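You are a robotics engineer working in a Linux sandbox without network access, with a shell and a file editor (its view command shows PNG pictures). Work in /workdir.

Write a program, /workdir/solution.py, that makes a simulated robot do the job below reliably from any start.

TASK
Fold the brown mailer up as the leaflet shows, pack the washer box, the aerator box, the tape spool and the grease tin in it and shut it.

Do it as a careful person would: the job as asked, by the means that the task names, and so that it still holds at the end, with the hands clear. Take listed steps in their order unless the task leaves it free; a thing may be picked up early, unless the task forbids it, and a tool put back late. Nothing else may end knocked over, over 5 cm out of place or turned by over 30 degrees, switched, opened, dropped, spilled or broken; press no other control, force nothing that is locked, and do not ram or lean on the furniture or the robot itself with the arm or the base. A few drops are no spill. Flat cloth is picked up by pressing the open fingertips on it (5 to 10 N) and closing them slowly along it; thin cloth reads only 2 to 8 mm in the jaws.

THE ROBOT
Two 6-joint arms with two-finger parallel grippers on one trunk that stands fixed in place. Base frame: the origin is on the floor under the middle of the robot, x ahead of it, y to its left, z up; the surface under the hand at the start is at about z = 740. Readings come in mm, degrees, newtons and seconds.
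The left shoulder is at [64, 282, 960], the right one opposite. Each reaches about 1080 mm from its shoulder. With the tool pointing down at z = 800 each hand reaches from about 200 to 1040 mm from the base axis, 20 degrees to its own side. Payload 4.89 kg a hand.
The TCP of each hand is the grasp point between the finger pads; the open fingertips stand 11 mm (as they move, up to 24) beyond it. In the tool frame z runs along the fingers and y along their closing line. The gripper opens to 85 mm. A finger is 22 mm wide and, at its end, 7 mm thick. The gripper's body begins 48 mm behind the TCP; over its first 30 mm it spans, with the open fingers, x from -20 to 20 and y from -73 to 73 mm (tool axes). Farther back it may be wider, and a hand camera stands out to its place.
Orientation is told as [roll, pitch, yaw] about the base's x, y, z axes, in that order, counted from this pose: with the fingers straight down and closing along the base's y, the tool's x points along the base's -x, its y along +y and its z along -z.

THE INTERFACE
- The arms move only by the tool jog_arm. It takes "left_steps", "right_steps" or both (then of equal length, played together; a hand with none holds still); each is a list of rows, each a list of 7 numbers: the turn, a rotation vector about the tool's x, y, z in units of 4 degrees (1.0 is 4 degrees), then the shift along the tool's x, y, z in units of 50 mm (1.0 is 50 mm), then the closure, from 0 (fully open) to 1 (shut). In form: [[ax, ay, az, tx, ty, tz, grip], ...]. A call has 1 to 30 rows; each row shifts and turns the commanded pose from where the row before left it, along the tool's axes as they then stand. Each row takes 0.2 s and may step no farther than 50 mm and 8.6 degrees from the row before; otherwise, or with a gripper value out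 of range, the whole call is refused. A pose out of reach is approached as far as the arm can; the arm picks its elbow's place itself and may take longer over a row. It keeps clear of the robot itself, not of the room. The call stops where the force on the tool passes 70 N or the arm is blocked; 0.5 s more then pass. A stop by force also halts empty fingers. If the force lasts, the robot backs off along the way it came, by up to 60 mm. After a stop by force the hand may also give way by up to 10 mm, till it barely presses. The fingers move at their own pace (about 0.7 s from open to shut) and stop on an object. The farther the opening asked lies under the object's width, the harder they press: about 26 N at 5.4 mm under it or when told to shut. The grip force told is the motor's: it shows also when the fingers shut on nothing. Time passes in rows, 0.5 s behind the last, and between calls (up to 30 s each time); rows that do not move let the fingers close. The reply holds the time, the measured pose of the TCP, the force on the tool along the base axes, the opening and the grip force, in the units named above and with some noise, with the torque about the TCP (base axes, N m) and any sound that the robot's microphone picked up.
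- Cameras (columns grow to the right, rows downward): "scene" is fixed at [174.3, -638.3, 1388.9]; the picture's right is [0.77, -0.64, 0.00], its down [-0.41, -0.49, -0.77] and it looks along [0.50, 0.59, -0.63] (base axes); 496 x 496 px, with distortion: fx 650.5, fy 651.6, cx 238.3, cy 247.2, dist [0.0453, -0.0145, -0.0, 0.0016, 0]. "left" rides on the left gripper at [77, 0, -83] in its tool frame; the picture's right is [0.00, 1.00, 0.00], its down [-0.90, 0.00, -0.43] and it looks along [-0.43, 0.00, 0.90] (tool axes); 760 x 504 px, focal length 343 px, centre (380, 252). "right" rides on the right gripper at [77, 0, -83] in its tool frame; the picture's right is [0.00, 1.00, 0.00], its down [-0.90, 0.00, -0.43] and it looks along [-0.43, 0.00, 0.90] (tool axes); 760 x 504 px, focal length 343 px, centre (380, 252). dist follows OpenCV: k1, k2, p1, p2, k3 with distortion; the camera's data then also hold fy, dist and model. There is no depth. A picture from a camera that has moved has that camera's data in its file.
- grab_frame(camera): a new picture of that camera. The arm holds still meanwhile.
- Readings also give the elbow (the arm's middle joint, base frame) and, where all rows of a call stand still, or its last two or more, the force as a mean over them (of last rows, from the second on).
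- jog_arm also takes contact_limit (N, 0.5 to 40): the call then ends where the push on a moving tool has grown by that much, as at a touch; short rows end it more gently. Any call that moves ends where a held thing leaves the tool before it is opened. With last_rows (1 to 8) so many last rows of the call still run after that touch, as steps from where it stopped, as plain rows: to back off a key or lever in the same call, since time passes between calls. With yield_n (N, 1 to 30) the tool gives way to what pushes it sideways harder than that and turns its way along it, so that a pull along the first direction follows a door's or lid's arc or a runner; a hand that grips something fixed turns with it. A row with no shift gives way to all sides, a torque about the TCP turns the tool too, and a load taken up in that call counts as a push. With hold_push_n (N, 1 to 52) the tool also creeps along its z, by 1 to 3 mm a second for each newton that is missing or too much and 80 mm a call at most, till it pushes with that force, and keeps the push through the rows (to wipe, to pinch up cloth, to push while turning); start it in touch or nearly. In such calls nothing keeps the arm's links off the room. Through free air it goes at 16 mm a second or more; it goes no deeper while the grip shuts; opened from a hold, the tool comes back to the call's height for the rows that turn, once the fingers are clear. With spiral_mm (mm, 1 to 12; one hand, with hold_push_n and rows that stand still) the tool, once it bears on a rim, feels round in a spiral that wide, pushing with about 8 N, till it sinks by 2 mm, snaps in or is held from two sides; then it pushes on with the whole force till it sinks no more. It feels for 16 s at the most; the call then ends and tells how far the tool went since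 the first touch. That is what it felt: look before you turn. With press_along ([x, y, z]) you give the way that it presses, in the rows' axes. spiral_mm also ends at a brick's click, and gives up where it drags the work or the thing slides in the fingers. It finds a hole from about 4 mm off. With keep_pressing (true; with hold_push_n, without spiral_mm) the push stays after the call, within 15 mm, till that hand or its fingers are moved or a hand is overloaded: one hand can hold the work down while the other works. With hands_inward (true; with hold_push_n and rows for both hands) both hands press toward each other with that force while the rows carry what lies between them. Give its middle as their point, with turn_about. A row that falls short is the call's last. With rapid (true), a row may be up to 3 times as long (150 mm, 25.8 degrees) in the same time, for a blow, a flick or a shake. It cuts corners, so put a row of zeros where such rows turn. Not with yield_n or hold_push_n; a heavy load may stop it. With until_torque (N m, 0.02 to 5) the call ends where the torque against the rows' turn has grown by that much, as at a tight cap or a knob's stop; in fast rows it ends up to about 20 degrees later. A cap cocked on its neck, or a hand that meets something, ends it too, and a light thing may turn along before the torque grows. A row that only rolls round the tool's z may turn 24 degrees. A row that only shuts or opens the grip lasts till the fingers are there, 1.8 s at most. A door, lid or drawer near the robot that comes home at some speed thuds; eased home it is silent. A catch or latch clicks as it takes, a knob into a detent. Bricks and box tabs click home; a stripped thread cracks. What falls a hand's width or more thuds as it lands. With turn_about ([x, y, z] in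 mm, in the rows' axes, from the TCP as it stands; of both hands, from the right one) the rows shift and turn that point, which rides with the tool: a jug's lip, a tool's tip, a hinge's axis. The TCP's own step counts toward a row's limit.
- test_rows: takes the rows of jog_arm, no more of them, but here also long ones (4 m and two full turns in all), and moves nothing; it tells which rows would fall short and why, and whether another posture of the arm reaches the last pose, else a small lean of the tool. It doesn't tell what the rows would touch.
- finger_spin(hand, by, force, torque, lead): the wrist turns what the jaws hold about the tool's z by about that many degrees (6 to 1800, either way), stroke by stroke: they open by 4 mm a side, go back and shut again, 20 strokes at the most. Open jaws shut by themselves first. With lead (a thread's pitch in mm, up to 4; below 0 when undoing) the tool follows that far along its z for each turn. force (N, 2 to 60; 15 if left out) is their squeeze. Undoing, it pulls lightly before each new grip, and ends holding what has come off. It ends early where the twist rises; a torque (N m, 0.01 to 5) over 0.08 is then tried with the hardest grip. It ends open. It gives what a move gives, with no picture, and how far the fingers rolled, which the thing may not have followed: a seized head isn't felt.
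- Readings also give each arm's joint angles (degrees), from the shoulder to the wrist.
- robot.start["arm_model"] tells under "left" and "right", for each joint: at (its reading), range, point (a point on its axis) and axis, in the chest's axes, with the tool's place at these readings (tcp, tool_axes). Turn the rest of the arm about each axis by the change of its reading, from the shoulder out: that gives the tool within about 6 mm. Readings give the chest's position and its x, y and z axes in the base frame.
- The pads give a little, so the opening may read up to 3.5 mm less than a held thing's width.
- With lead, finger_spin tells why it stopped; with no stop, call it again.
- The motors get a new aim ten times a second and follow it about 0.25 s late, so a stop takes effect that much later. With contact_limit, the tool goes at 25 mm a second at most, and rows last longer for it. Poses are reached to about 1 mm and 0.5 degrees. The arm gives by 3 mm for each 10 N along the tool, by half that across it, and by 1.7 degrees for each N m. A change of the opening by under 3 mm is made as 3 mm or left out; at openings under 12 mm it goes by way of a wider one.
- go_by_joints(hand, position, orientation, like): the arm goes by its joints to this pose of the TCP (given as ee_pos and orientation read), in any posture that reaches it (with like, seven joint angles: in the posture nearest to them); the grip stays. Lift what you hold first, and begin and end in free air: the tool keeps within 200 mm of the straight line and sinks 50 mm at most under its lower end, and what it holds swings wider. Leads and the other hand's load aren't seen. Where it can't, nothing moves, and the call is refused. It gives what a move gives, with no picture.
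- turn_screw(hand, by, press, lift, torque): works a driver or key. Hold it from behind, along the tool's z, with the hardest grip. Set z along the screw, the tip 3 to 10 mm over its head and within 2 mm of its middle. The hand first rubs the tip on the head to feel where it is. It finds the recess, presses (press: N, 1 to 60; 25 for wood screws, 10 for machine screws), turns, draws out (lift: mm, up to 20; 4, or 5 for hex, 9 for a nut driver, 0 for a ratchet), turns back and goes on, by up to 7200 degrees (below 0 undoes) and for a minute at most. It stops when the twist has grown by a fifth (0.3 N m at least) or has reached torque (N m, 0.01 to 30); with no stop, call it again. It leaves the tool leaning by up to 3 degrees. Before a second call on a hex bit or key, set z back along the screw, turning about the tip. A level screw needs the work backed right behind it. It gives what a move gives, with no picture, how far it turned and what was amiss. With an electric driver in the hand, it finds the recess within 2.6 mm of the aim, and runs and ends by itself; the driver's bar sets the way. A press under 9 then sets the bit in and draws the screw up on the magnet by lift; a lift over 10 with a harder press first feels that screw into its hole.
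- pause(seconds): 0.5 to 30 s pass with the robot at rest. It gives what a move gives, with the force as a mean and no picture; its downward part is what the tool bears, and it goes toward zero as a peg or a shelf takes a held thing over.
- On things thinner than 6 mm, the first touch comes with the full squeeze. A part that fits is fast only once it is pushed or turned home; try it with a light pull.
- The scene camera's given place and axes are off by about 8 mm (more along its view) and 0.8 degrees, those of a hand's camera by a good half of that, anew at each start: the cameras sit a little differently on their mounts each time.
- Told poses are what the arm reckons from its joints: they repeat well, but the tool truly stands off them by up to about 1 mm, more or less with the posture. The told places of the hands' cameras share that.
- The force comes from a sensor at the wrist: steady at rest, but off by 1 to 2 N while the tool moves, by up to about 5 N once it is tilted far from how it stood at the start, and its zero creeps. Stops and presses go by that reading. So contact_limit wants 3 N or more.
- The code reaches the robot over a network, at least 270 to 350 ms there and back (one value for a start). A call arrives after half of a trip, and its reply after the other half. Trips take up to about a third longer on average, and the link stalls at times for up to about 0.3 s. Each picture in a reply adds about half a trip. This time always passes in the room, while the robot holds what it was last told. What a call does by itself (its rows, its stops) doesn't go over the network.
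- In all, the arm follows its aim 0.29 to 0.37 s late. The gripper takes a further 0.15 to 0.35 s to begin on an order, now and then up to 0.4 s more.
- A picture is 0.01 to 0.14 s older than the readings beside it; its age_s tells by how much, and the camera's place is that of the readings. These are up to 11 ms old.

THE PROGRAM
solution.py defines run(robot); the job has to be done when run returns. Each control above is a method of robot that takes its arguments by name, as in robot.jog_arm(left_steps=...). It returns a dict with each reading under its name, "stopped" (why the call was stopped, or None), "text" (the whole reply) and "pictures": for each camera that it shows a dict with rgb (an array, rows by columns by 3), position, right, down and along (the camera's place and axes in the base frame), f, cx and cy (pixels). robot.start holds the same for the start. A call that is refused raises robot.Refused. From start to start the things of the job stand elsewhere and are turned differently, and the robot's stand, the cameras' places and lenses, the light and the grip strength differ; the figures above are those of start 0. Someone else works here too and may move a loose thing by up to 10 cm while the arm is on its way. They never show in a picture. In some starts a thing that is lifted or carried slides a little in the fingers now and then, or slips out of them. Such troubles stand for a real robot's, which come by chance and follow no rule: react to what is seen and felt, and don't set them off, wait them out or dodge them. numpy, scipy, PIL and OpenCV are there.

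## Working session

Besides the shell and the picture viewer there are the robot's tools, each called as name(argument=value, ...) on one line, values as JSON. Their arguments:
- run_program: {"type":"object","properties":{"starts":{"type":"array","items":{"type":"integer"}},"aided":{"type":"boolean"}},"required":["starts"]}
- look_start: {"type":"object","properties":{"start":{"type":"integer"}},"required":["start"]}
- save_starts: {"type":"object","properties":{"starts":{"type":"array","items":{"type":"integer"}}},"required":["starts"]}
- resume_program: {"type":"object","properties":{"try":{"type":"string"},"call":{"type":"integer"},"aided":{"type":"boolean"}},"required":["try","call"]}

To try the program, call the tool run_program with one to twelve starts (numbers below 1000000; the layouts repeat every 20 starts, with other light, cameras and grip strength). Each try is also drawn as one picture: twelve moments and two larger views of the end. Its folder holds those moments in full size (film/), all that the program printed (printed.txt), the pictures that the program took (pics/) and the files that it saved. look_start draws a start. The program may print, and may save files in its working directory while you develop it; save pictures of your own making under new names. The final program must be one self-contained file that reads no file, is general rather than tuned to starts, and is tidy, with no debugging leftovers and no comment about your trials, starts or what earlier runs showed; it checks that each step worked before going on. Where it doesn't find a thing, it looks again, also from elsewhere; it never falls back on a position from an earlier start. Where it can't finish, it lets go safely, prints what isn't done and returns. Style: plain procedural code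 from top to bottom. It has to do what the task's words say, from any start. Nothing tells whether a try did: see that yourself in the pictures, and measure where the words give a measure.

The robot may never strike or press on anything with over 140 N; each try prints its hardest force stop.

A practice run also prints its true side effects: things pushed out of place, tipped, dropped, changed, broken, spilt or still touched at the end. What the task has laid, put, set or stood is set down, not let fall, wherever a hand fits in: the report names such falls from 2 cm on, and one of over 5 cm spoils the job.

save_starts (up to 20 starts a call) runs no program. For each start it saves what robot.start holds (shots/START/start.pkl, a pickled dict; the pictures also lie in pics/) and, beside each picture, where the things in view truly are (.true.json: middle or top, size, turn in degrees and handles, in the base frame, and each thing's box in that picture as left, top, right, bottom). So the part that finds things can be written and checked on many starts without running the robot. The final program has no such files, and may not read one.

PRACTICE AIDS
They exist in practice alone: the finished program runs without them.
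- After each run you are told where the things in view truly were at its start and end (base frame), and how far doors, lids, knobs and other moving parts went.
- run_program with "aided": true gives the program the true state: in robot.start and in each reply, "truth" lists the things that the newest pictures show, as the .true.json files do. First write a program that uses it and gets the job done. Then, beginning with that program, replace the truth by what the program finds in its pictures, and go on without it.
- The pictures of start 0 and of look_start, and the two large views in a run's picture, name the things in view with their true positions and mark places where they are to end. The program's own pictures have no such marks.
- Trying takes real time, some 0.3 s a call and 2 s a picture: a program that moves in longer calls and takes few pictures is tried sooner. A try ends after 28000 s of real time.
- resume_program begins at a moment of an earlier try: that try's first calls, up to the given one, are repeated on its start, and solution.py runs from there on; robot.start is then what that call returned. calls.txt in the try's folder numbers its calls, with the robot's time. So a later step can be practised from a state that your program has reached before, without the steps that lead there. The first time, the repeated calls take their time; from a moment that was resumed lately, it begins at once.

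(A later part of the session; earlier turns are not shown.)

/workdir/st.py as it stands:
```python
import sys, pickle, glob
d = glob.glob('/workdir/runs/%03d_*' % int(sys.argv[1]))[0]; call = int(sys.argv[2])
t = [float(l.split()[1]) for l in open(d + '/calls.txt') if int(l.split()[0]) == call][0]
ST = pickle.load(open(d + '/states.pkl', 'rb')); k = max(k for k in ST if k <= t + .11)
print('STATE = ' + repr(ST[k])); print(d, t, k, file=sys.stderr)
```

run_program(starts=[20,22,26,27,29,30,37], aided=true)

```text
start 20: the program ran to its end; ended at 34 s after 16 calls; force stops 0; side effects: none; picture: runs/027_start20/film.png
truly, at the start (base frame, mm): brown mailer middle [657.0, 6.0, 741.0], turned -167.0 degrees; washer box middle [642.0, 329.0, 749.0], turned 54.0 degrees; brown mailer inside top [658.0, 2.0, 743.0], turned -167.0 degrees; aerator box middle [528.0, -268.0, 749.0], turned 67.0 degrees; tape spool middle [737.0, 389.0, 748.0], turned -20.0 degrees; grease tin middle [540.0, -180.0, 748.0], turned -142.0 degrees; brown mailer right lid wing middle [597.0, -187.0, 741.0], turned to 0.0 degrees (shut 90.0, open 0.0); brown mailer right back ear middle [568.0, -103.0, 741.0], turned to 0.0 degrees (shut 90.0, open 0.0); brown mailer right wall top middle [506.0, -28.0, 741.0], turned to -0.0 degrees (shut 90.0, open 0.0); brown mailer right inner wall middle [472.0, -35.0, 741.0], turned to -0.0 degrees (shut 90.0, open 0.0); brown mailer right outer wall middle [540.0, -20.0, 741.0], turned to -0.0 degrees (shut 90.0, open 0.0); brown mailer lid middle [695.0, -165.0, 741.0], turned to -0.0 degrees (shut 90.0, open 0.0); brown mailer front wall middle [638.0, 91.0, 741.0], turned to 0.0 degrees (shut 90.0, open 0.0); brown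 mailer back wall middle [676.0, -80.0, 741.0], turned to -0.0 degrees (shut 90.0, open 0.0); brown mailer tuck flap middle [713.0, -245.0, 741.0], turned to -0.0 degrees (shut 90.0, open 0.0); brown mailer left front ear middle [746.0, 114.0, 741.0], turned to -0.0 degrees (shut 90.0, open 0.0)
truly, at the end (base frame, mm): brown mailer middle [657.0, 6.0, 741.0], turned -167.0 degrees; washer box middle [642.0, 329.0, 749.0], turned 54.0 degrees; brown mailer inside top [658.0, 2.0, 743.0], turned -167.0 degrees; aerator box middle [528.0, -268.0, 749.0], turned 67.0 degrees; tape spool middle [737.0, 389.0, 748.0], turned -20.0 degrees; grease tin middle [540.0, -180.0, 748.0], turned -142.0 degrees; brown mailer right lid wing middle [597.0, -187.0, 741.0], turned to 0.0 degrees (shut 90.0, open 0.0); brown mailer tuck flap middle [713.0, -245.0, 741.0], turned to -0.0 degrees (shut 90.0, open 0.0); brown mailer front wall middle [638.0, 91.0, 741.0], turned to 0.0 degrees (shut 90.0, open 0.0); brown mailer right back ear middle [568.0, -103.0, 741.0], turned to 0.0 degrees (shut 90.0, open 0.0); brown mailer lid middle [695.0, -165.0, 741.0], turned to -0.0 degrees (shut 90.0, open 0.0); brown mailer right front ear middle [531.0, 67.0, 741.0], turned to -0.0 degrees (shut 90.0, open 0.0); brown mailer right outer wall middle [540.0, -20.0, 741.0], turned to -0.0 degrees (shut 90.0, open 0.0); brown mailer left front ear middle [746.0, 114.0, 741.0], turned to -0.0 degrees (shut 90.0, open 0.0); brown mailer right wall top middle [506.0, -28.0, 741.0], turned to -0.0 degrees (shut 90.0, open 0.0); brown mailer back wall middle [676.0, -80.0, 741.0], turned to -0.0 degrees (shut 90.0, open 0.0)
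truly, parts that move: brown mailer right lid wing turns from 90 (shut) to 0 (open) degrees: 0 at the start, 0 to 0 on the way, 0 at the end; brown mailer right back ear turns from 90 (shut) to 0 (open) degrees: 0 at the start, 0 to 0 on the way, 0 at the end; brown mailer right wall top turns from 90 (shut) to 0 (open) degrees: -0 at the start, -0 to -0 on the way, -0 at the end; brown mailer right inner wall turns from 90 (shut) to 0 (open) degrees: -0 at the start, -0 to -0 on the way, -0 at the end; brown mailer right outer wall turns from 90 (shut) to 0 (open) degrees: -0 at the start, -0 to -0 on the way, -0 at the end; brown mailer lid turns from 90 (shut) to 0 (open) degrees: -0 at the start, -0 to -0 on the way, -0 at the end; brown mailer front wall turns from 90 (shut) to 0 (open) degrees: 0 at the start, 0 to 0 on the way, 0 at the end; brown mailer back wall turns from 90 (shut) to 0 (open) degrees: -0 at the start, -0 to -0 on the way, -0 at the end
edge 560.1 None

start 22: the program ran to its end; ended at 30 s after 16 calls; force stops 0; side effects: none; picture: runs/027_start22/film.png
truly, at the start (base frame, mm): brown mailer middle [721.0, 132.0, 741.0], turned -14.0 degrees; washer box middle [584.0, 259.0, 749.0], turned 75.0 degrees; brown mailer inside top [722.0, 136.0, 743.0], turned -14.0 degrees; aerator box middle [617.0, -89.0, 749.0], turned -120.0 degrees; tape spool middle [929.0, 355.0, 748.0], turned 174.0 degrees; grease tin middle [664.0, -362.0, 748.0], turned -175.0 degrees; brown mailer left lid wing middle [665.0, 325.0, 741.0], turned to 0.0 degrees (shut 90.0, open 0.0); brown mailer left back ear middle [635.0, 242.0, 741.0], turned to 0.0 degrees (shut 90.0, open 0.0); brown mailer tuck flap middle [783.0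, 381.0, 741.0], turned to -0.0 degrees (shut 90.0, open 0.0); brown mailer lid middle [763.0, 301.0, 741.0], turned to -0.0 degrees (shut 90.0, open 0.0); brown mailer back wall middle [742.0, 217.0, 741.0], turned to -0.0 degrees (shut 90.0, open 0.0); brown mailer left wall top middle [570.0, 169.0, 741.0], turned to -0.0 degrees (shut 90.0, open 0.0); brown mailer left inner wall middle [537.0, 177.0, 741.0], turned to -0.0 degrees (shut 90.0, open 0.0); brown mailer left outer wall middle [604.0, 161.0, 741.0], turned to -0.0 degrees (shut 90.0, open 0.0); brown mailer right lid wing middle [860.0, 277.0, 741.0], turned to 0.0 degrees (shut 90.0, open 0.0); brown mailer right back ear middle [848.0, 189.0, 741.0], turned to 0.0 degrees (shut 90.0, open 0.0)
truly, at the end (base frame, mm): brown mailer middle [721.0, 132.0, 741.0], turned -14.0 degrees; washer box middle [584.0, 259.0, 749.0], turned 75.0 degrees; brown mailer inside top [722.0, 136.0, 743.0], turned -14.0 degrees; aerator box middle [617.0, -89.0, 749.0], turned -120.0 degrees; tape spool middle [929.0, 355.0, 748.0], turned 174.0 degrees; grease tin middle [664.0, -362.0, 748.0], turned -175.0 degrees; brown mailer left lid wing middle [665.0, 325.0, 741.0], turned to 0.0 degrees (shut 90.0, open 0.0); brown mailer left back ear middle [635.0, 242.0, 741.0], turned to 0.0 degrees (shut 90.0, open 0.0); brown mailer lid middle [763.0, 301.0, 741.0], turned to -0.0 degrees (shut 90.0, open 0.0); brown mailer tuck flap middle [783.0, 381.0, 741.0], turned to -0.0 degrees (shut 90.0, open 0.0); brown mailer back wall middle [742.0, 217.0, 741.0], turned to -0.0 degrees (shut 90.0, open 0.0); brown mailer left outer wall middle [604.0, 161.0, 741.0], turned to -0.0 degrees (shut 90.0, open 0.0); brown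 mailer left wall top middle [570.0, 169.0, 741.0], turned to -0.0 degrees (shut 90.0, open 0.0); brown mailer left inner wall middle [537.0, 177.0, 741.0], turned to -0.0 degrees (shut 90.0, open 0.0); brown mailer right lid wing middle [860.0, 277.0, 741.0], turned to 0.0 degrees (shut 90.0, open 0.0); brown mailer right back ear middle [848.0, 189.0, 741.0], turned to 0.0 degrees (shut 90.0, open 0.0)
truly, parts that move: brown mailer left lid wing turns from 90 (shut) to 0 (open) degrees: 0 at the start, 0 to 0 on the way, 0 at the end; brown mailer left back ear turns from 90 (shut) to 0 (open) degrees: 0 at the start, 0 to 0 on the way, 0 at the end; brown mailer tuck flap turns from 90 (shut) to 0 (open) degrees: -0 at the start, -0 to -0 on the way, -0 at the end; brown mailer lid turns from 90 (shut) to 0 (open) degrees: -0 at the start, -0 to -0 on the way, -0 at the end; brown mailer back wall turns from 90 (shut) to 0 (open) degrees: -0 at the start, -0 to -0 on the way, -0 at the end; brown mailer left wall top turns from 90 (shut) to 0 (open) degrees: -0 at the start, -0 to -0 on the way, -0 at the end; brown mailer left inner wall turns from 90 (shut) to 0 (open) degrees: -0 at the start, -0 to -0 on the way, -0 at the end; brown mailer left outer wall turns from 90 (shut) to 0 (open) degrees: -0 at the start, -0 to -0 on the way, -0 at the end
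edge 556.9 None

start 26: the program ran to its end; ended at 33 s after 16 calls; force stops 0; side effects: none; picture: runs/027_start26/film.png
truly, at the start (base frame, mm): brown mailer middle [542.0, 30.0, 741.0], turned 125.0 degrees; washer box middle [525.0, 336.0, 749.0], turned 104.0 degrees; brown mailer inside top [539.0, 27.0, 743.0], turned 125.0 degrees; aerator box middle [424.0, -352.0, 749.0], turned -123.0 degrees; tape spool middle [399.0, 278.0, 748.0], turned -19.0 degrees; grease tin middle [591.0, -259.0, 748.0], turned -134.0 degrees; brown mailer left inner wall middle [650.0, -126.0, 741.0], turned to 0.0 degrees (shut 90.0, open 0.0); brown mailer left wall top middle [630.0, -98.0, 741.0], turned to 0.0 degrees (shut 90.0, open 0.0); brown mailer left outer wall middle [610.0, -69.0, 741.0], turned to -0.0 degrees (shut 90.0, open 0.0); brown mailer left back ear middle [534.0, -110.0, 741.0], turned to 0.0 degrees (shut 90.0, open 0.0); brown mailer right front ear middle [550.0, 169.0, 741.0], turned to -0.0 degrees (shut 90.0, open 0.0); brown mailer right inner wall middle [434.0, 185.0, 741.0], turned to 0.0 degrees (shut 90.0, open 0.0); brown mailer right wall top middle [454.0, 157.0, 741.0], turned to 0.0 degrees (shut 90.0, open 0.0); brown mailer right outer wall middle [474.0, 128.0, 741.0], turned to -0.0 degrees (shut 90.0, open 0.0); brown mailer left lid wing middle [456.0, -152.0, 741.0], turned to 0.0 degrees (shut 90.0, open 0.0); brown mailer left front ear middle [676.0, -11.0, 741.0], turned to -0.0 degrees (shut 90.0, open 0.0)
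truly, at the end (base frame, mm): brown mailer middle [542.0, 30.0, 741.0], turned 125.0 degrees; washer box middle [525.0, 336.0, 749.0], turned 104.0 degrees; brown mailer inside top [539.0, 27.0, 743.0], turned 125.0 degrees; aerator box middle [424.0, -352.0, 749.0], turned -123.0 degrees; tape spool middle [399.0, 278.0, 748.0], turned -19.0 degrees; grease tin middle [591.0, -259.0, 748.0], turned -134.0 degrees; brown mailer left lid wing middle [456.0, -152.0, 741.0], turned to 0.0 degrees (shut 90.0, open 0.0); brown mailer left back ear middle [534.0, -110.0, 741.0], turned to 0.0 degrees (shut 90.0, open 0.0); brown mailer right inner wall middle [434.0, 185.0, 741.0], turned to 0.0 degrees (shut 90.0, open 0.0); brown mailer right wall top middle [454.0, 157.0, 741.0], turned to 0.0 degrees (shut 90.0, open 0.0); brown mailer right outer wall middle [474.0, 128.0, 741.0], turned to -0.0 degrees (shut 90.0, open 0.0); brown mailer left inner wall middle [650.0, -126.0, 741.0], turned to 0.0 degrees (shut 90.0, open 0.0); brown mailer right back ear middle [408.0, 70.0, 741.0], turned to 0.0 degrees (shut 90.0, open 0.0); brown mailer left wall top middle [630.0, -98.0, 741.0], turned to 0.0 degrees (shut 90.0, open 0.0); brown mailer right front ear middle [550.0, 169.0, 741.0], turned to -0.0 degrees (shut 90.0, open 0.0); brown mailer left outer wall middle [610.0, -69.0, 741.0], turned to -0.0 degrees (shut 90.0, open 0.0)
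truly, parts that move: brown mailer left inner wall turns from 90 (shut) to 0 (open) degrees: 0 at the start, 0 to 0 on the way, 0 at the end; brown mailer left wall top turns from 90 (shut) to 0 (open) degrees: 0 at the start, 0 to 0 on the way, 0 at the end; brown mailer left outer wall turns from 90 (shut) to 0 (open) degrees: -0 at the start, -0 to -0 on the way, -0 at the end; brown mailer left back ear turns from 90 (shut) to 0 (open) degrees: 0 at the start, 0 to 0 on the way, 0 at the end; brown mailer right front ear turns from 90 (shut) to 0 (open) degrees: -0 at the start, -0 to -0 on the way, -0 at the end; brown mailer right inner wall turns from 90 (shut) to 0 (open) degrees: 0 at the start, 0 to 0 on the way, 0 at the end; brown mailer right wall top turns from 90 (shut) to 0 (open) degrees: 0 at the start, 0 to 0 on the way, 0 at the end; brown mailer right outer wall turns from 90 (shut) to 0 (open) degrees: -0 at the start, -0 to -0 on the way, -0 at the end
edge 560.1 None

start 27: the program ran to its end; ended at 30 s after 16 calls; force stops 0; side effects: none; picture: runs/027_start27/film.png
truly, at the start (base frame, mm): brown mailer middle [738.0, 195.0, 741.0], turned 45.0 degrees; washer box middle [648.0, 547.0, 749.0], turned 127.0 degrees; brown mailer inside top [735.0, 198.0, 743.0], turned 45.0 degrees; aerator box middle [798.0, -259.0, 749.0], turned 28.0 degrees; tape spool middle [878.0, 454.0, 748.0], turned 77.0 degrees; grease tin middle [690.0, -76.0, 748.0], turned -41.0 degrees; brown mailer tuck flap middle [555.0, 376.0, 741.0], turned to -0.0 degrees (shut 90.0, open 0.0); brown mailer lid middle [614.0, 318.0, 741.0], turned to -0.0 degrees (shut 90.0, open 0.0); brown mailer left lid wing middle [543.0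, 247.0, 741.0], turned to 0.0 degrees (shut 90.0, open 0.0); brown mailer right lid wing middle [684.0, 390.0, 741.0], turned to 0.0 degrees (shut 90.0, open 0.0); brown mailer back wall middle [675.0, 257.0, 741.0], turned to -0.0 degrees (shut 90.0, open 0.0); brown mailer left back ear middle [599.0, 178.0, 741.0], turned to 0.0 degrees (shut 90.0, open 0.0); brown mailer right back ear middle [753.0, 335.0, 741.0], turned to 0.0 degrees (shut 90.0, open 0.0); brown mailer left outer wall middle [653.0, 110.0, 741.0], turned to -0.0 degrees (shut 90.0, open 0.0); brown mailer left wall top middle [629.0, 85.0, 741.0], turned to 0.0 degrees (shut 90.0, open 0.0); brown mailer left inner wall middle [605.0, 61.0, 741.0], turned to 0.0 degrees (shut 90.0, open 0.0)
truly, at the end (base frame, mm): brown mailer middle [738.0, 195.0, 741.0], turned 45.0 degrees; washer box middle [648.0, 547.0, 749.0], turned 127.0 degrees; brown mailer inside top [735.0, 198.0, 743.0], turned 45.0 degrees; tape spool middle [878.0, 454.0, 748.0], turned 77.0 degrees; grease tin middle [690.0, -76.0, 748.0], turned -41.0 degrees; brown mailer tuck flap middle [555.0, 376.0, 741.0], turned to -0.0 degrees (shut 90.0, open 0.0); brown mailer right lid wing middle [684.0, 390.0, 741.0], turned to 0.0 degrees (shut 90.0, open 0.0); brown mailer lid middle [614.0, 318.0, 741.0], turned to -0.0 degrees (shut 90.0, open 0.0); brown mailer right back ear middle [753.0, 335.0, 741.0], turned to 0.0 degrees (shut 90.0, open 0.0); brown mailer back wall middle [675.0, 257.0, 741.0], turned to -0.0 degrees (shut 90.0, open 0.0); brown mailer left lid wing middle [543.0, 247.0, 741.0], turned to 0.0 degrees (shut 90.0, open 0.0); brown mailer left back ear middle [599.0, 178.0, 741.0], turned to 0.0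 degrees (shut 90.0, open 0.0); brown mailer right outer wall middle [822.0, 281.0, 741.0], turned to -0.0 degrees (shut 90.0, open 0.0); brown mailer right wall top middle [847.0, 306.0, 741.0], turned to 0.0 degrees (shut 90.0, open 0.0); brown mailer right inner wall middle [871.0, 330.0, 741.0], turned to 0.0 degrees (shut 90.0, open 0.0); brown mailer left outer wall middle [653.0, 110.0, 741.0], turned to -0.0 degrees (shut 90.0, open 0.0)
truly, parts that move: brown mailer tuck flap turns from 90 (shut) to 0 (open) degrees: -0 at the start, -0 to -0 on the way, -0 at the end; brown mailer lid turns from 90 (shut) to 0 (open) degrees: -0 at the start, -0 to -0 on the way, -0 at the end; brown mailer left lid wing turns from 90 (shut) to 0 (open) degrees: 0 at the start, 0 to 0 on the way, 0 at the end; brown mailer right lid wing turns from 90 (shut) to 0 (open) degrees: 0 at the start, 0 to 0 on the way, 0 at the end; brown mailer back wall turns from 90 (shut) to 0 (open) degrees: -0 at the start, -0 to -0 on the way, -0 at the end; brown mailer left back ear turns from 90 (shut) to 0 (open) degrees: 0 at the start, 0 to 0 on the way, 0 at the end; brown mailer right back ear turns from 90 (shut) to 0 (open) degrees: 0 at the start, 0 to 0 on the way, 0 at the end; brown mailer left outer wall turns from 90 (shut) to 0 (open) degrees: -0 at the start, -0 to -0 on the way, -0 at the end
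edge 559.0 None

start 29: the program ran to its end; ended at 33 s after 16 calls; force stops 0; side effects: none; picture: runs/027_start29/film.png
truly, at the start (base frame, mm): brown mailer middle [591.0, -40.0, 741.0], turned 137.0 degrees; washer box middle [819.0, 291.0, 749.0], turned 125.0 degrees; brown mailer inside top [589.0, -43.0, 743.0], turned 137.0 degrees; aerator box middle [606.0, -364.0, 749.0], turned 170.0 degrees; tape spool middle [612.0, 286.0, 748.0], turned 177.0 degrees; grease tin middle [786.0, -233.0, 748.0], turned -93.0 degrees; brown mailer left back ear middle [613.0, -178.0, 741.0], turned to 0.0 degrees (shut 90.0, open 0.0); brown mailer left lid wing middle [546.0, -236.0, 741.0], turned to 0.0 degrees (shut 90.0, open 0.0); brown mailer left inner wall middle [730.0, -169.0, 741.0], turned to 0.0 degrees (shut 90.0, open 0.0); brown mailer right front ear middle [570.0, 98.0, 741.0], turned to -0.0 degrees (shut 90.0, open 0.0); brown mailer left wall top middle [705.0, -146.0, 741.0], turned to 0.0 degrees (shut 90.0, open 0.0); brown mailer left outer wall middle [679.0, -122.0, 741.0], turned to -0.0 degrees (shut 90.0, open 0.0); brown mailer back wall middle [531.0, -105.0, 741.0], turned to -0.0 degrees (shut 90.0, open 0.0); brown mailer lid middle [472.0, -168.0, 741.0], turned to -0.0 degrees (shut 90.0, open 0.0); brown mailer right inner wall middle [453.0, 89.0, 741.0], turned to 0.0 degrees (shut 90.0, open 0.0); brown mailer right wall top middle [478.0, 65.0, 741.0], turned to 0.0 degrees (shut 90.0, open 0.0)
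truly, at the end (base frame, mm): brown mailer middle [591.0, -40.0, 741.0], turned 137.0 degrees; washer box middle [819.0, 291.0, 749.0], turned 125.0 degrees; brown mailer inside top [589.0, -43.0, 743.0], turned 137.0 degrees; aerator box middle [606.0, -364.0, 749.0], turned 170.0 degrees; grease tin middle [786.0, -233.0, 748.0], turned -93.0 degrees; brown mailer left lid wing middle [546.0, -236.0, 741.0], turned to 0.0 degrees (shut 90.0, open 0.0); brown mailer tuck flap middle [416.0, -228.0, 741.0], turned to -0.0 degrees (shut 90.0, open 0.0); brown mailer lid middle [472.0, -168.0, 741.0], turned to -0.0 degrees (shut 90.0, open 0.0); brown mailer left back ear middle [613.0, -178.0, 741.0], turned to 0.0 degrees (shut 90.0, open 0.0); brown mailer right inner wall middle [453.0, 89.0, 741.0], turned to 0.0 degrees (shut 90.0, open 0.0); brown mailer right wall top middle [478.0, 65.0, 741.0], turned to 0.0 degrees (shut 90.0, open 0.0); brown mailer back wall middle [531.0, -105.0, 741.0], turned to -0.0 degrees (shut 90.0, open 0.0); brown mailer right outer wall middle [503.0, 42.0, 741.0], turned to -0.0 degrees (shut 90.0, open 0.0); brown mailer right front ear middle [570.0, 98.0, 741.0], turned to -0.0 degrees (shut 90.0, open 0.0); brown mailer right back ear middle [452.0, -29.0, 741.0], turned to 0.0 degrees (shut 90.0, open 0.0); brown mailer left wall top middle [705.0, -146.0, 741.0], turned to 0.0 degrees (shut 90.0, open 0.0)
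truly, parts that move: brown mailer left back ear turns from 90 (shut) to 0 (open) degrees: 0 at the start, 0 to 0 on the way, 0 at the end; brown mailer left lid wing turns from 90 (shut) to 0 (open) degrees: 0 at the start, 0 to 0 on the way, 0 at the end; brown mailer left inner wall turns from 90 (shut) to 0 (open) degrees: 0 at the start, 0 to 0 on the way, 0 at the end; brown mailer right front ear turns from 90 (shut) to 0 (open) degrees: -0 at the start, -0 to -0 on the way, -0 at the end; brown mailer left wall top turns from 90 (shut) to 0 (open) degrees: 0 at the start, 0 to 0 on the way, 0 at the end; brown mailer left outer wall turns from 90 (shut) to 0 (open) degrees: -0 at the start, -0 to -0 on the way, -0 at the end; brown mailer back wall turns from 90 (shut) to 0 (open) degrees: -0 at the start, -0 to -0 on the way, -0 at the end; brown mailer lid turns from 90 (shut) to 0 (open) degrees: -0 at the start, -0 to -0 on the way, -0 at the end
edge 560.9 None

start 30: the program ran to its end; ended at 33 s after 16 calls; force stops 0; side effects: none; picture: runs/027_start30/film.png
truly, at the start (base frame, mm): brown mailer middle [620.0, 70.0, 741.0], turned -144.0 degrees; washer box middle [549.0, 328.0, 749.0], turned -30.0 degrees; brown mailer inside top [623.0, 67.0, 743.0], turned -144.0 degrees; aerator box middle [718.0, -254.0, 749.0], turned 150.0 degrees; tape spool middle [629.0, 294.0, 748.0], turned -91.0 degrees; grease tin middle [626.0, -455.0, 748.0], turned -115.0 degrees; brown mailer left front ear middle [658.0, 205.0, 741.0], turned to -0.0 degrees (shut 90.0, open 0.0); brown mailer front wall middle [569.0, 141.0, 741.0], turned to 0.0 degrees (shut 90.0, open 0.0); brown mailer left outer wall middle [717.0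, 141.0, 741.0], turned to -0.0 degrees (shut 90.0, open 0.0); brown mailer left wall top middle [745.0, 162.0, 741.0], turned to 0.0 degrees (shut 90.0, open 0.0); brown mailer left inner wall middle [773.0, 182.0, 741.0], turned to 0.0 degrees (shut 90.0, open 0.0); brown mailer right lid wing middle [643.0, -130.0, 741.0], turned to 0.0 degrees (shut 90.0, open 0.0); brown mailer right front ear middle [480.0, 76.0, 741.0], turned to -0.0 degrees (shut 90.0, open 0.0); brown mailer left back ear middle [760.0, 65.0, 741.0], turned to 0.0 degrees (shut 90.0, open 0.0); brown mailer back wall middle [672.0, -1.0, 741.0], turned to -0.0 degrees (shut 90.0, open 0.0); brown mailer right back ear middle [583.0, -64.0, 741.0], turned to 0.0 degrees (shut 90.0, open 0.0)
truly, at the end (base frame, mm): brown mailer middle [620.0, 70.0, 741.0], turned -144.0 degrees; washer box middle [549.0, 328.0, 749.0], turned -30.0 degrees; brown mailer inside top [623.0, 67.0, 743.0], turned -144.0 degrees; aerator box middle [718.0, -254.0, 749.0], turned 150.0 degrees; tape spool middle [629.0, 294.0, 748.0], turned -91.0 degrees; grease tin middle [626.0, -455.0, 748.0], turned -115.0 degrees; brown mailer front wall middle [569.0, 141.0, 741.0], turned to 0.0 degrees (shut 90.0, open 0.0); brown mailer right lid wing middle [643.0, -130.0, 741.0], turned to 0.0 degrees (shut 90.0, open 0.0); brown mailer left front ear middle [658.0, 205.0, 741.0], turned to -0.0 degrees (shut 90.0, open 0.0); brown mailer right front ear middle [480.0, 76.0, 741.0], turned to -0.0 degrees (shut 90.0, open 0.0); brown mailer right back ear middle [583.0, -64.0, 741.0], turned to 0.0 degrees (shut 90.0, open 0.0); brown mailer left outer wall middle [717.0, 141.0, 741.0], turned to -0.0 degrees (shut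 90.0, open 0.0); brown mailer left wall top middle [745.0, 162.0, 741.0], turned to 0.0 degrees (shut 90.0, open 0.0); brown mailer right inner wall middle [468.0, -41.0, 741.0], turned to 0.0 degrees (shut 90.0, open 0.0); brown mailer right outer wall middle [523.0, 0.0, 741.0], turned to -0.0 degrees (shut 90.0, open 0.0); brown mailer left inner wall middle [773.0, 182.0, 741.0], turned to 0.0 degrees (shut 90.0, open 0.0)
truly, parts that move: brown mailer left front ear turns from 90 (shut) to 0 (open) degrees: -0 at the start, -0 to -0 on the way, -0 at the end; brown mailer front wall turns from 90 (shut) to 0 (open) degrees: 0 at the start, 0 to 0 on the way, 0 at the end; brown mailer left outer wall turns from 90 (shut) to 0 (open) degrees: -0 at the start, -0 to -0 on the way, -0 at the end; brown mailer left wall top turns from 90 (shut) to 0 (open) degrees: 0 at the start, 0 to 0 on the way, 0 at the end; brown mailer left inner wall turns from 90 (shut) to 0 (open) degrees: 0 at the start, 0 to 0 on the way, 0 at the end; brown mailer right lid wing turns from 90 (shut) to 0 (open) degrees: 0 at the start, 0 to 0 on the way, 0 at the end; brown mailer right front ear turns from 90 (shut) to 0 (open) degrees: -0 at the start, -0 to -0 on the way, -0 at the end; brown mailer left back ear turns from 90 (shut) to 0 (open) degrees: 0 at the start, 0 to 0 on the way, 0 at the end
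edge 555.7 None

start 37: the program ran to its end; ended at 32 s after 16 calls; force stops 0; side effects: none; picture: runs/027_start37/film.png
truly, at the start (base frame, mm): brown mailer middle [554.0, -9.0, 741.0], turned 160.0 degrees; washer box middle [394.0, 188.0, 749.0], turned 180.0 degrees; brown mailer inside top [553.0, -13.0, 743.0], turned 160.0 degrees; aerator box middle [660.0, -338.0, 749.0], turned 22.0 degrees; tape spool middle [616.0, 230.0, 748.0], turned 29.0 degrees; grease tin middle [489.0, -368.0, 748.0], turned -82.0 degrees; brown mailer left lid wing middle [588.0, -208.0, 741.0], turned to 0.0 degrees (shut 90.0, open 0.0); brown mailer tuck flap middle [466.0, -250.0, 741.0], turned to -0.0 degrees (shut 90.0, open 0.0); brown mailer lid middle [494.0, -173.0, 741.0], turned to -0.0 degrees (shut 90.0, open 0.0); brown mailer left back ear middle [628.0, -128.0, 741.0], turned to 0.0 degrees (shut 90.0, open 0.0); brown mailer back wall middle [524.0, -92.0, 741.0], turned to -0.0 degrees (shut 90.0, open 0.0); brown mailer front wall middle [584.0, 73.0, 741.0], turned to 0.0 degrees (shut 90.0, open 0.0); brown mailer right lid wing middle [400.0, -139.0, 741.0], turned to 0.0 degrees (shut 90.0, open 0.0); brown mailer right front ear middle [481.0, 110.0, 741.0], turned to -0.0 degrees (shut 90.0, open 0.0); brown mailer left outer wall middle [667.0, -50.0, 741.0], turned to -0.0 degrees (shut 90.0, open 0.0); brown mailer left front ear middle [687.0, 35.0, 741.0], turned to -0.0 degrees (shut 90.0, open 0.0)
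truly, at the end (base frame, mm): brown mailer middle [554.0, -9.0, 741.0], turned 160.0 degrees; washer box middle [394.0, 188.0, 749.0], turned 180.0 degrees; aerator box middle [660.0, -338.0, 749.0], turned 22.0 degrees; tape spool middle [616.0, 230.0, 748.0], turned 29.0 degrees; grease tin middle [489.0, -368.0, 748.0], turned -82.0 degrees; brown mailer tuck flap middle [466.0, -250.0, 741.0], turned to -0.0 degrees (shut 90.0, open 0.0); brown mailer left lid wing middle [588.0, -208.0, 741.0], turned to 0.0 degrees (shut 90.0, open 0.0); brown mailer lid middle [494.0, -173.0, 741.0], turned to -0.0 degrees (shut 90.0, open 0.0); brown mailer right front ear middle [481.0, 110.0, 741.0], turned to -0.0 degrees (shut 90.0, open 0.0); brown mailer left back ear middle [628.0, -128.0, 741.0], turned to 0.0 degrees (shut 90.0, open 0.0); brown mailer right lid wing middle [400.0, -139.0, 741.0], turned to 0.0 degrees (shut 90.0, open 0.0); brown mailer right wall top middle [409.0, 44.0, 741.0], turned to 0.0 degrees (shut 90.0, open 0.0); brown mailer right outer wall middle [441.0, 32.0, 741.0], turned to -0.0 degrees (shut 90.0, open 0.0); brown mailer right inner wall middle [377.0, 56.0, 741.0], turned to 0.0 degrees (shut 90.0, open 0.0); brown mailer back wall middle [524.0, -92.0, 741.0], turned to -0.0 degrees (shut 90.0, open 0.0); brown mailer front wall middle [584.0, 73.0, 741.0], turned to 0.0 degrees (shut 90.0, open 0.0)
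truly, parts that move: brown mailer left lid wing turns from 90 (shut) to 0 (open) degrees: 0 at the start, 0 to 0 on the way, 0 at the end; brown mailer tuck flap turns from 90 (shut) to 0 (open) degrees: -0 at the start, -0 to -0 on the way, -0 at the end; brown mailer lid turns from 90 (shut) to 0 (open) degrees: -0 at the start, -0 to -0 on the way, -0 at the end; brown mailer left back ear turns from 90 (shut) to 0 (open) degrees: 0 at the start, 0 to 0 on the way, 0 at the end; brown mailer back wall turns from 90 (shut) to 0 (open) degrees: -0 at the start, -0 to -0 on the way, -0 at the end; brown mailer front wall turns from 90 (shut) to 0 (open) degrees: 0 at the start, 0 to 0 on the way, 0 at the end; brown mailer right lid wing turns from 90 (shut) to 0 (open) degrees: 0 at the start, 0 to 0 on the way, 0 at the end; brown mailer right front ear turns from 90 (shut) to 0 (open) degrees: -0 at the start, -0 to -0 on the way, -0 at the end
edge 561.4 None
```

View /workdir/runs/027_start26/film.png

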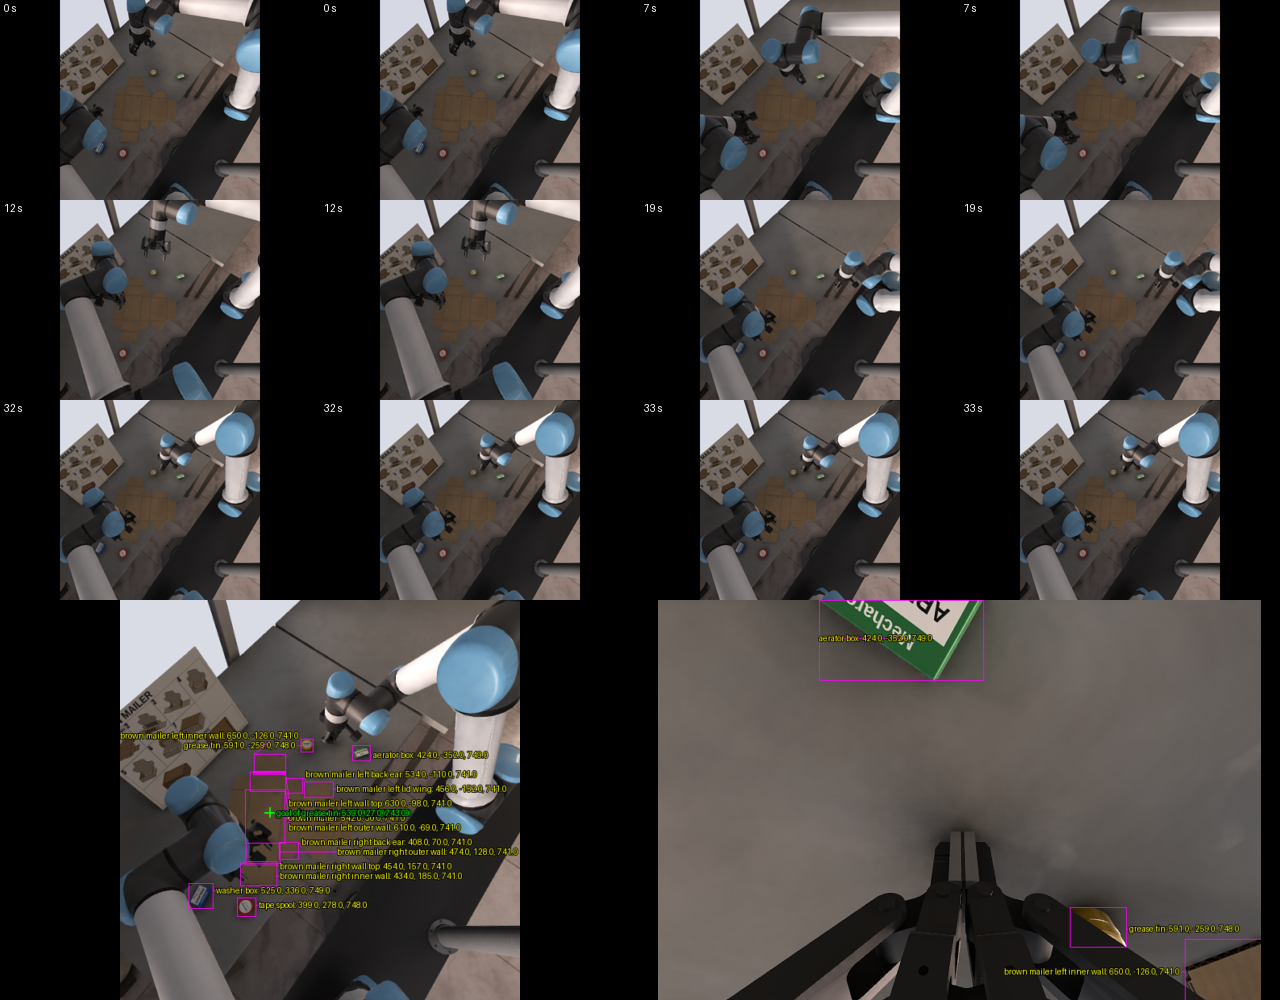

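```bash
cd /workdir; cat runs/027_start26/calls.txt runs/027_start22/calls.txt; ls runs/027_start26/pics; cat runs/027_start26/pics/$(ls runs/027_start26/pics | grep json | tail -1)
```

```text
1 1.3 s jog_arm
2 3.1 s jog_arm
3 3.5 s grab_frame
4 4.0 s grab_frame
5 6.8 s jog_arm
6 7.1 s grab_frame
7 7.7 s grab_frame
8 12.1 s jog_arm
9 12.4 s grab_frame
10 12.9 s grab_frame
11 15.7 s jog_arm
12 16.1 s grab_frame
13 16.6 s grab_frame
14 19.4 s jog_arm
15 31.8 s jog_arm
16 33.0 s jog_arm
1 1.3 s jog_arm
2 3.0 s jog_arm
3 3.3 s grab_frame
4 3.7 s grab_frame
5 6.5 s jog_arm
6 6.8 s grab_frame
7 7.2 s grab_frame
8 8.5 s jog_arm
9 8.8 s grab_frame
10 9.2 s grab_frame
11 11.7 s jog_arm
12 12.0 s grab_frame
13 12.4 s grab_frame
14 16.3 s jog_arm
15 28.5 s jog_arm
16 29.6 s jog_arm
000_left.json
000_left.png
000_right.json
000_right.png
000_scene.json
000_scene.png
003_left.json
003_left.png
004_right.json
004_right.png
007_left.json
007_left.png
008_right.json
008_right.png
011_left.json
011_left.png
012_right.json
012_right.png
014_left.json
014_left.png
015_right.json
015_right.png
{"position": [381.0, -169.0, 1071.0], "right": [0.0017, 1.0, 0.0032], "down": [1.0, -0.0017, -0.0032], "along": [-0.0032, 0.0032, -1.0], "f": 342.6, "cx": 380.0, "cy": 252.0, "age_s": 0.03}
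```

```bash
cd /workdir && ls && ls runs | tail -20 && wc -l src/*.py && cat mk.sh && cat src/a_motion.py
```

```text
arm.py
e1.py
e2.py
e3.py
e4.py
e5.py
e6.py
e7.py
e8.py
f1.py
f2.py
g1.py
g2.py
g3.py
g4.py
g5.py
g6.py
lib0.py
lib1.py
loc.py
mk.sh
mont.py
pics
r1.py
r2.py
r3.py
r4.py
r5.py
runs
shots
sim.py
solution.py
src
src_v1
st.py
start0
t1.py
t2.py
t3.py
t4.py
t5.py
t6.py
tools.py
v
014_start14
015_start14
016_start14
017_start14
018_start6
019_start14
020_start14
021_start14
022_start14
023_start14
024_start14
025_start14
026_start14
027_start20
027_start22
027_start26
027_start27
027_start29
027_start30
027_start37
  162 src/a_motion.py
   28 src/b_slide.py
  188 src/c_fold.py
   34 src/d_pack.py
  105 src/e_shut.py
   46 src/z_dev.py
  563 total
cat src/[a-z]_*.py $1 > solution.py
if [ -n "$2" ]; then python3 st.py $2 $3 >> solution.py; fi
date
import re

import cv2
import numpy as np
from scipy.spatial.transform import Rotation

TABLE = 740.0
HAND = {1: 'right', -1: 'left'}
UP = np.array([0.0, 0.0, 1.0])
FRONT = np.array([0.0, -1.0, 0.0])
OUT = np.array([1.0, 0.0, 0.0])

# The robot, its latest reply, the commanded poses and the work frame.
S = {}


class Trouble(Exception):
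    """A step that could not be done."""


# ---------------------------------------------------------------- geometry

def sind(a):
    return np.sin(np.radians(a))


def cosd(a):
    return np.cos(np.radians(a))


def unit(v):
    return np.asarray(v, float) / np.linalg.norm(v)


def turn(axis, degrees):
    return Rotation.from_rotvec(unit(axis) * np.radians(degrees)).as_matrix()


def wrap(angle, period=360.0):
    return (angle + period / 2) % period - period / 2


def tool(lean=0.0, toward=0.0, camera=FRONT):
    """Tool axes with the wrist leaning toward a compass angle (0 is +u, 90 is +v)."""
    z = -np.array([sind(lean) * cosd(toward), sind(lean) * sind(toward), cosd(lean)])
    x = unit(camera - z * (z @ camera))
    return np.column_stack([x, np.cross(z, x), z])


def finger_length(width):
    """How far the fingertips stand beyond the TCP."""
    return float(np.interp(width, [0, 21, 43, 64, 75, 85], [23.7, 23.9, 21.9, 17.9, 14.6, 10.7]))


def set_frame(x, y, yaw):
    """Lay the work frame (u to the right, v toward the lid, z up) on the table."""
    S['origin'] = np.array([x, y, TABLE])
    S['axes'] = turn(UP, yaw)


def frame_axes(side):
    """Work frame axes; for side -1 they are mirrored, so one path serves both sides."""
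    return S['axes'] * [side, 1, 1]


# ------------------------------------------------------------------ motion

def measured(hand):
    reply = S['reply']
    axes = Rotation.from_euler('xyz', reply[hand + '_orientation'], degrees=True).as_matrix() * [-1, 1, -1]
    return np.array(reply[hand + '_ee_pos'], float), axes


def tip_of(hand, side=1):
    """Measured place of the point between the fingertips, in the work frame."""
    place, axes = measured(hand)
    tip = place + axes[:, 2] * finger_length(S['reply'][hand + '_opening'])
    return frame_axes(side).T @ (tip - S['origin'])


def aimed(hand, side=1):
    """The commanded pose as a waypoint: (tip, tool axes, opening) in the work frame."""
    place, axes, width = S['aim'][hand]
    frame = frame_axes(side)
    return frame.T @ (place + axes[:, 2] * finger_length(width) - S['origin']), frame.T @ axes * [1, side, 1], width


def shifted(way, by):
    return (np.asarray(way[0], float) + by, way[1], way[2])


def poses_along(hand, side, ways, step):
    """One TCP pose a row through the waypoints; a fourth item sets a waypoint's own step."""
    frame = frame_axes(side)
    tip, axes, width = aimed(hand, side)
    poses = []
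    for way in ways:
        to_tip, to_axes, to_width = np.asarray(way[0], float), way[1], way[2]
        swing = Rotation.from_matrix(axes.T @ to_axes).as_rotvec()
        angle = np.degrees(np.linalg.norm(swing))
        length = np.linalg.norm(to_tip - tip)
        reach = length + 0.45 * angle + abs(finger_length(to_width) - finger_length(width))
        count = int(np.ceil(max(1, length / (way[3] if len(way) > 3 else step), reach / 49, angle / 8.4) - 1e-6))
        for part in np.arange(1, count + 1) / count:
            now = frame @ axes @ Rotation.from_rotvec(swing * part).as_matrix() * [1, side, 1]
            opening = width + (to_width - width) * part
            point = S['origin'] + frame @ (tip + (to_tip - tip) * part)
            poses.append((point - now[:, 2] * finger_length(opening), now, opening))
        tip, axes, width = to_tip, to_axes, to_width
    return poses


def move(side=1, work=(), hold=(), step=45, rest=0, **options):
    """Run the hand of that side through work and the other one through hold, then rest so many rows.

    Gives False if a touch, a force or the reach ended the move early.
    """
    paths = {HAND[side * sign]: poses_along(HAND[side * sign], side, ways, step)
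             for sign, ways in ((1, work), (-1, hold)) if len(ways)}
    first, count = 0, max(map(len, paths.values())) + rest
    while first < count:
        steps = {}
        for hand, path in paths.items():
            rows = []
            for index in range(first, min(first + 30, count)):
                place, axes, _ = S['aim'][hand]
                to_place, to_axes, width = S['aim'][hand] = path[min(index, len(path) - 1)]
                swing = Rotation.from_matrix(axes.T @ to_axes).as_rotvec(degrees=True) / 4
                rows.append([*map(float, swing), *map(float, axes.T @ (to_place - place) / 50), float(np.clip(1 - width / 85, 0, 1))])
            steps[hand + '_steps'] = rows
        reply = S['reply'] = S['robot'].jog_arm(**steps, **options)
        stop = reply['stopped'] or ''
        if not stop and 'out of reach' not in reply['text']:
            first += 30
            continue
        wanted = dict(S['aim'])
        for hand in HAND.values() if stop else paths:
            S['aim'][hand] = (*measured(hand), S['aim'][hand][2])
        if 'left the tool' not in stop:
            return False
        first = min(count - 1, first + max(0, int(re.search(r'row (\d+)', stop).group(1)) - 2))
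        for hand in wanted:
            paths.setdefault(hand, [wanted[hand]])
    return True


def grip(side, width):
    """Change the opening while the TCP stands still; gives the opening reached."""
    hand = HAND[side]
    S['aim'][hand] = (*S['aim'][hand][:2], width)
    S['reply'] = S['robot'].jog_arm(**{hand + '_steps': [[0.0] * 6 + [1 - width / 85]]})
    return S['reply'][hand + '_opening']


def wait(seconds):
    S['reply'] = S['robot'].pause(seconds=seconds)


def begin(robot):
    S.update(robot=robot, reply=robot.start)
    S['aim'] = {hand: (*measured(hand), min(85.0, robot.start[hand + '_opening'])) for hand in HAND.values()}
    set_frame(0, 0, -90)
```

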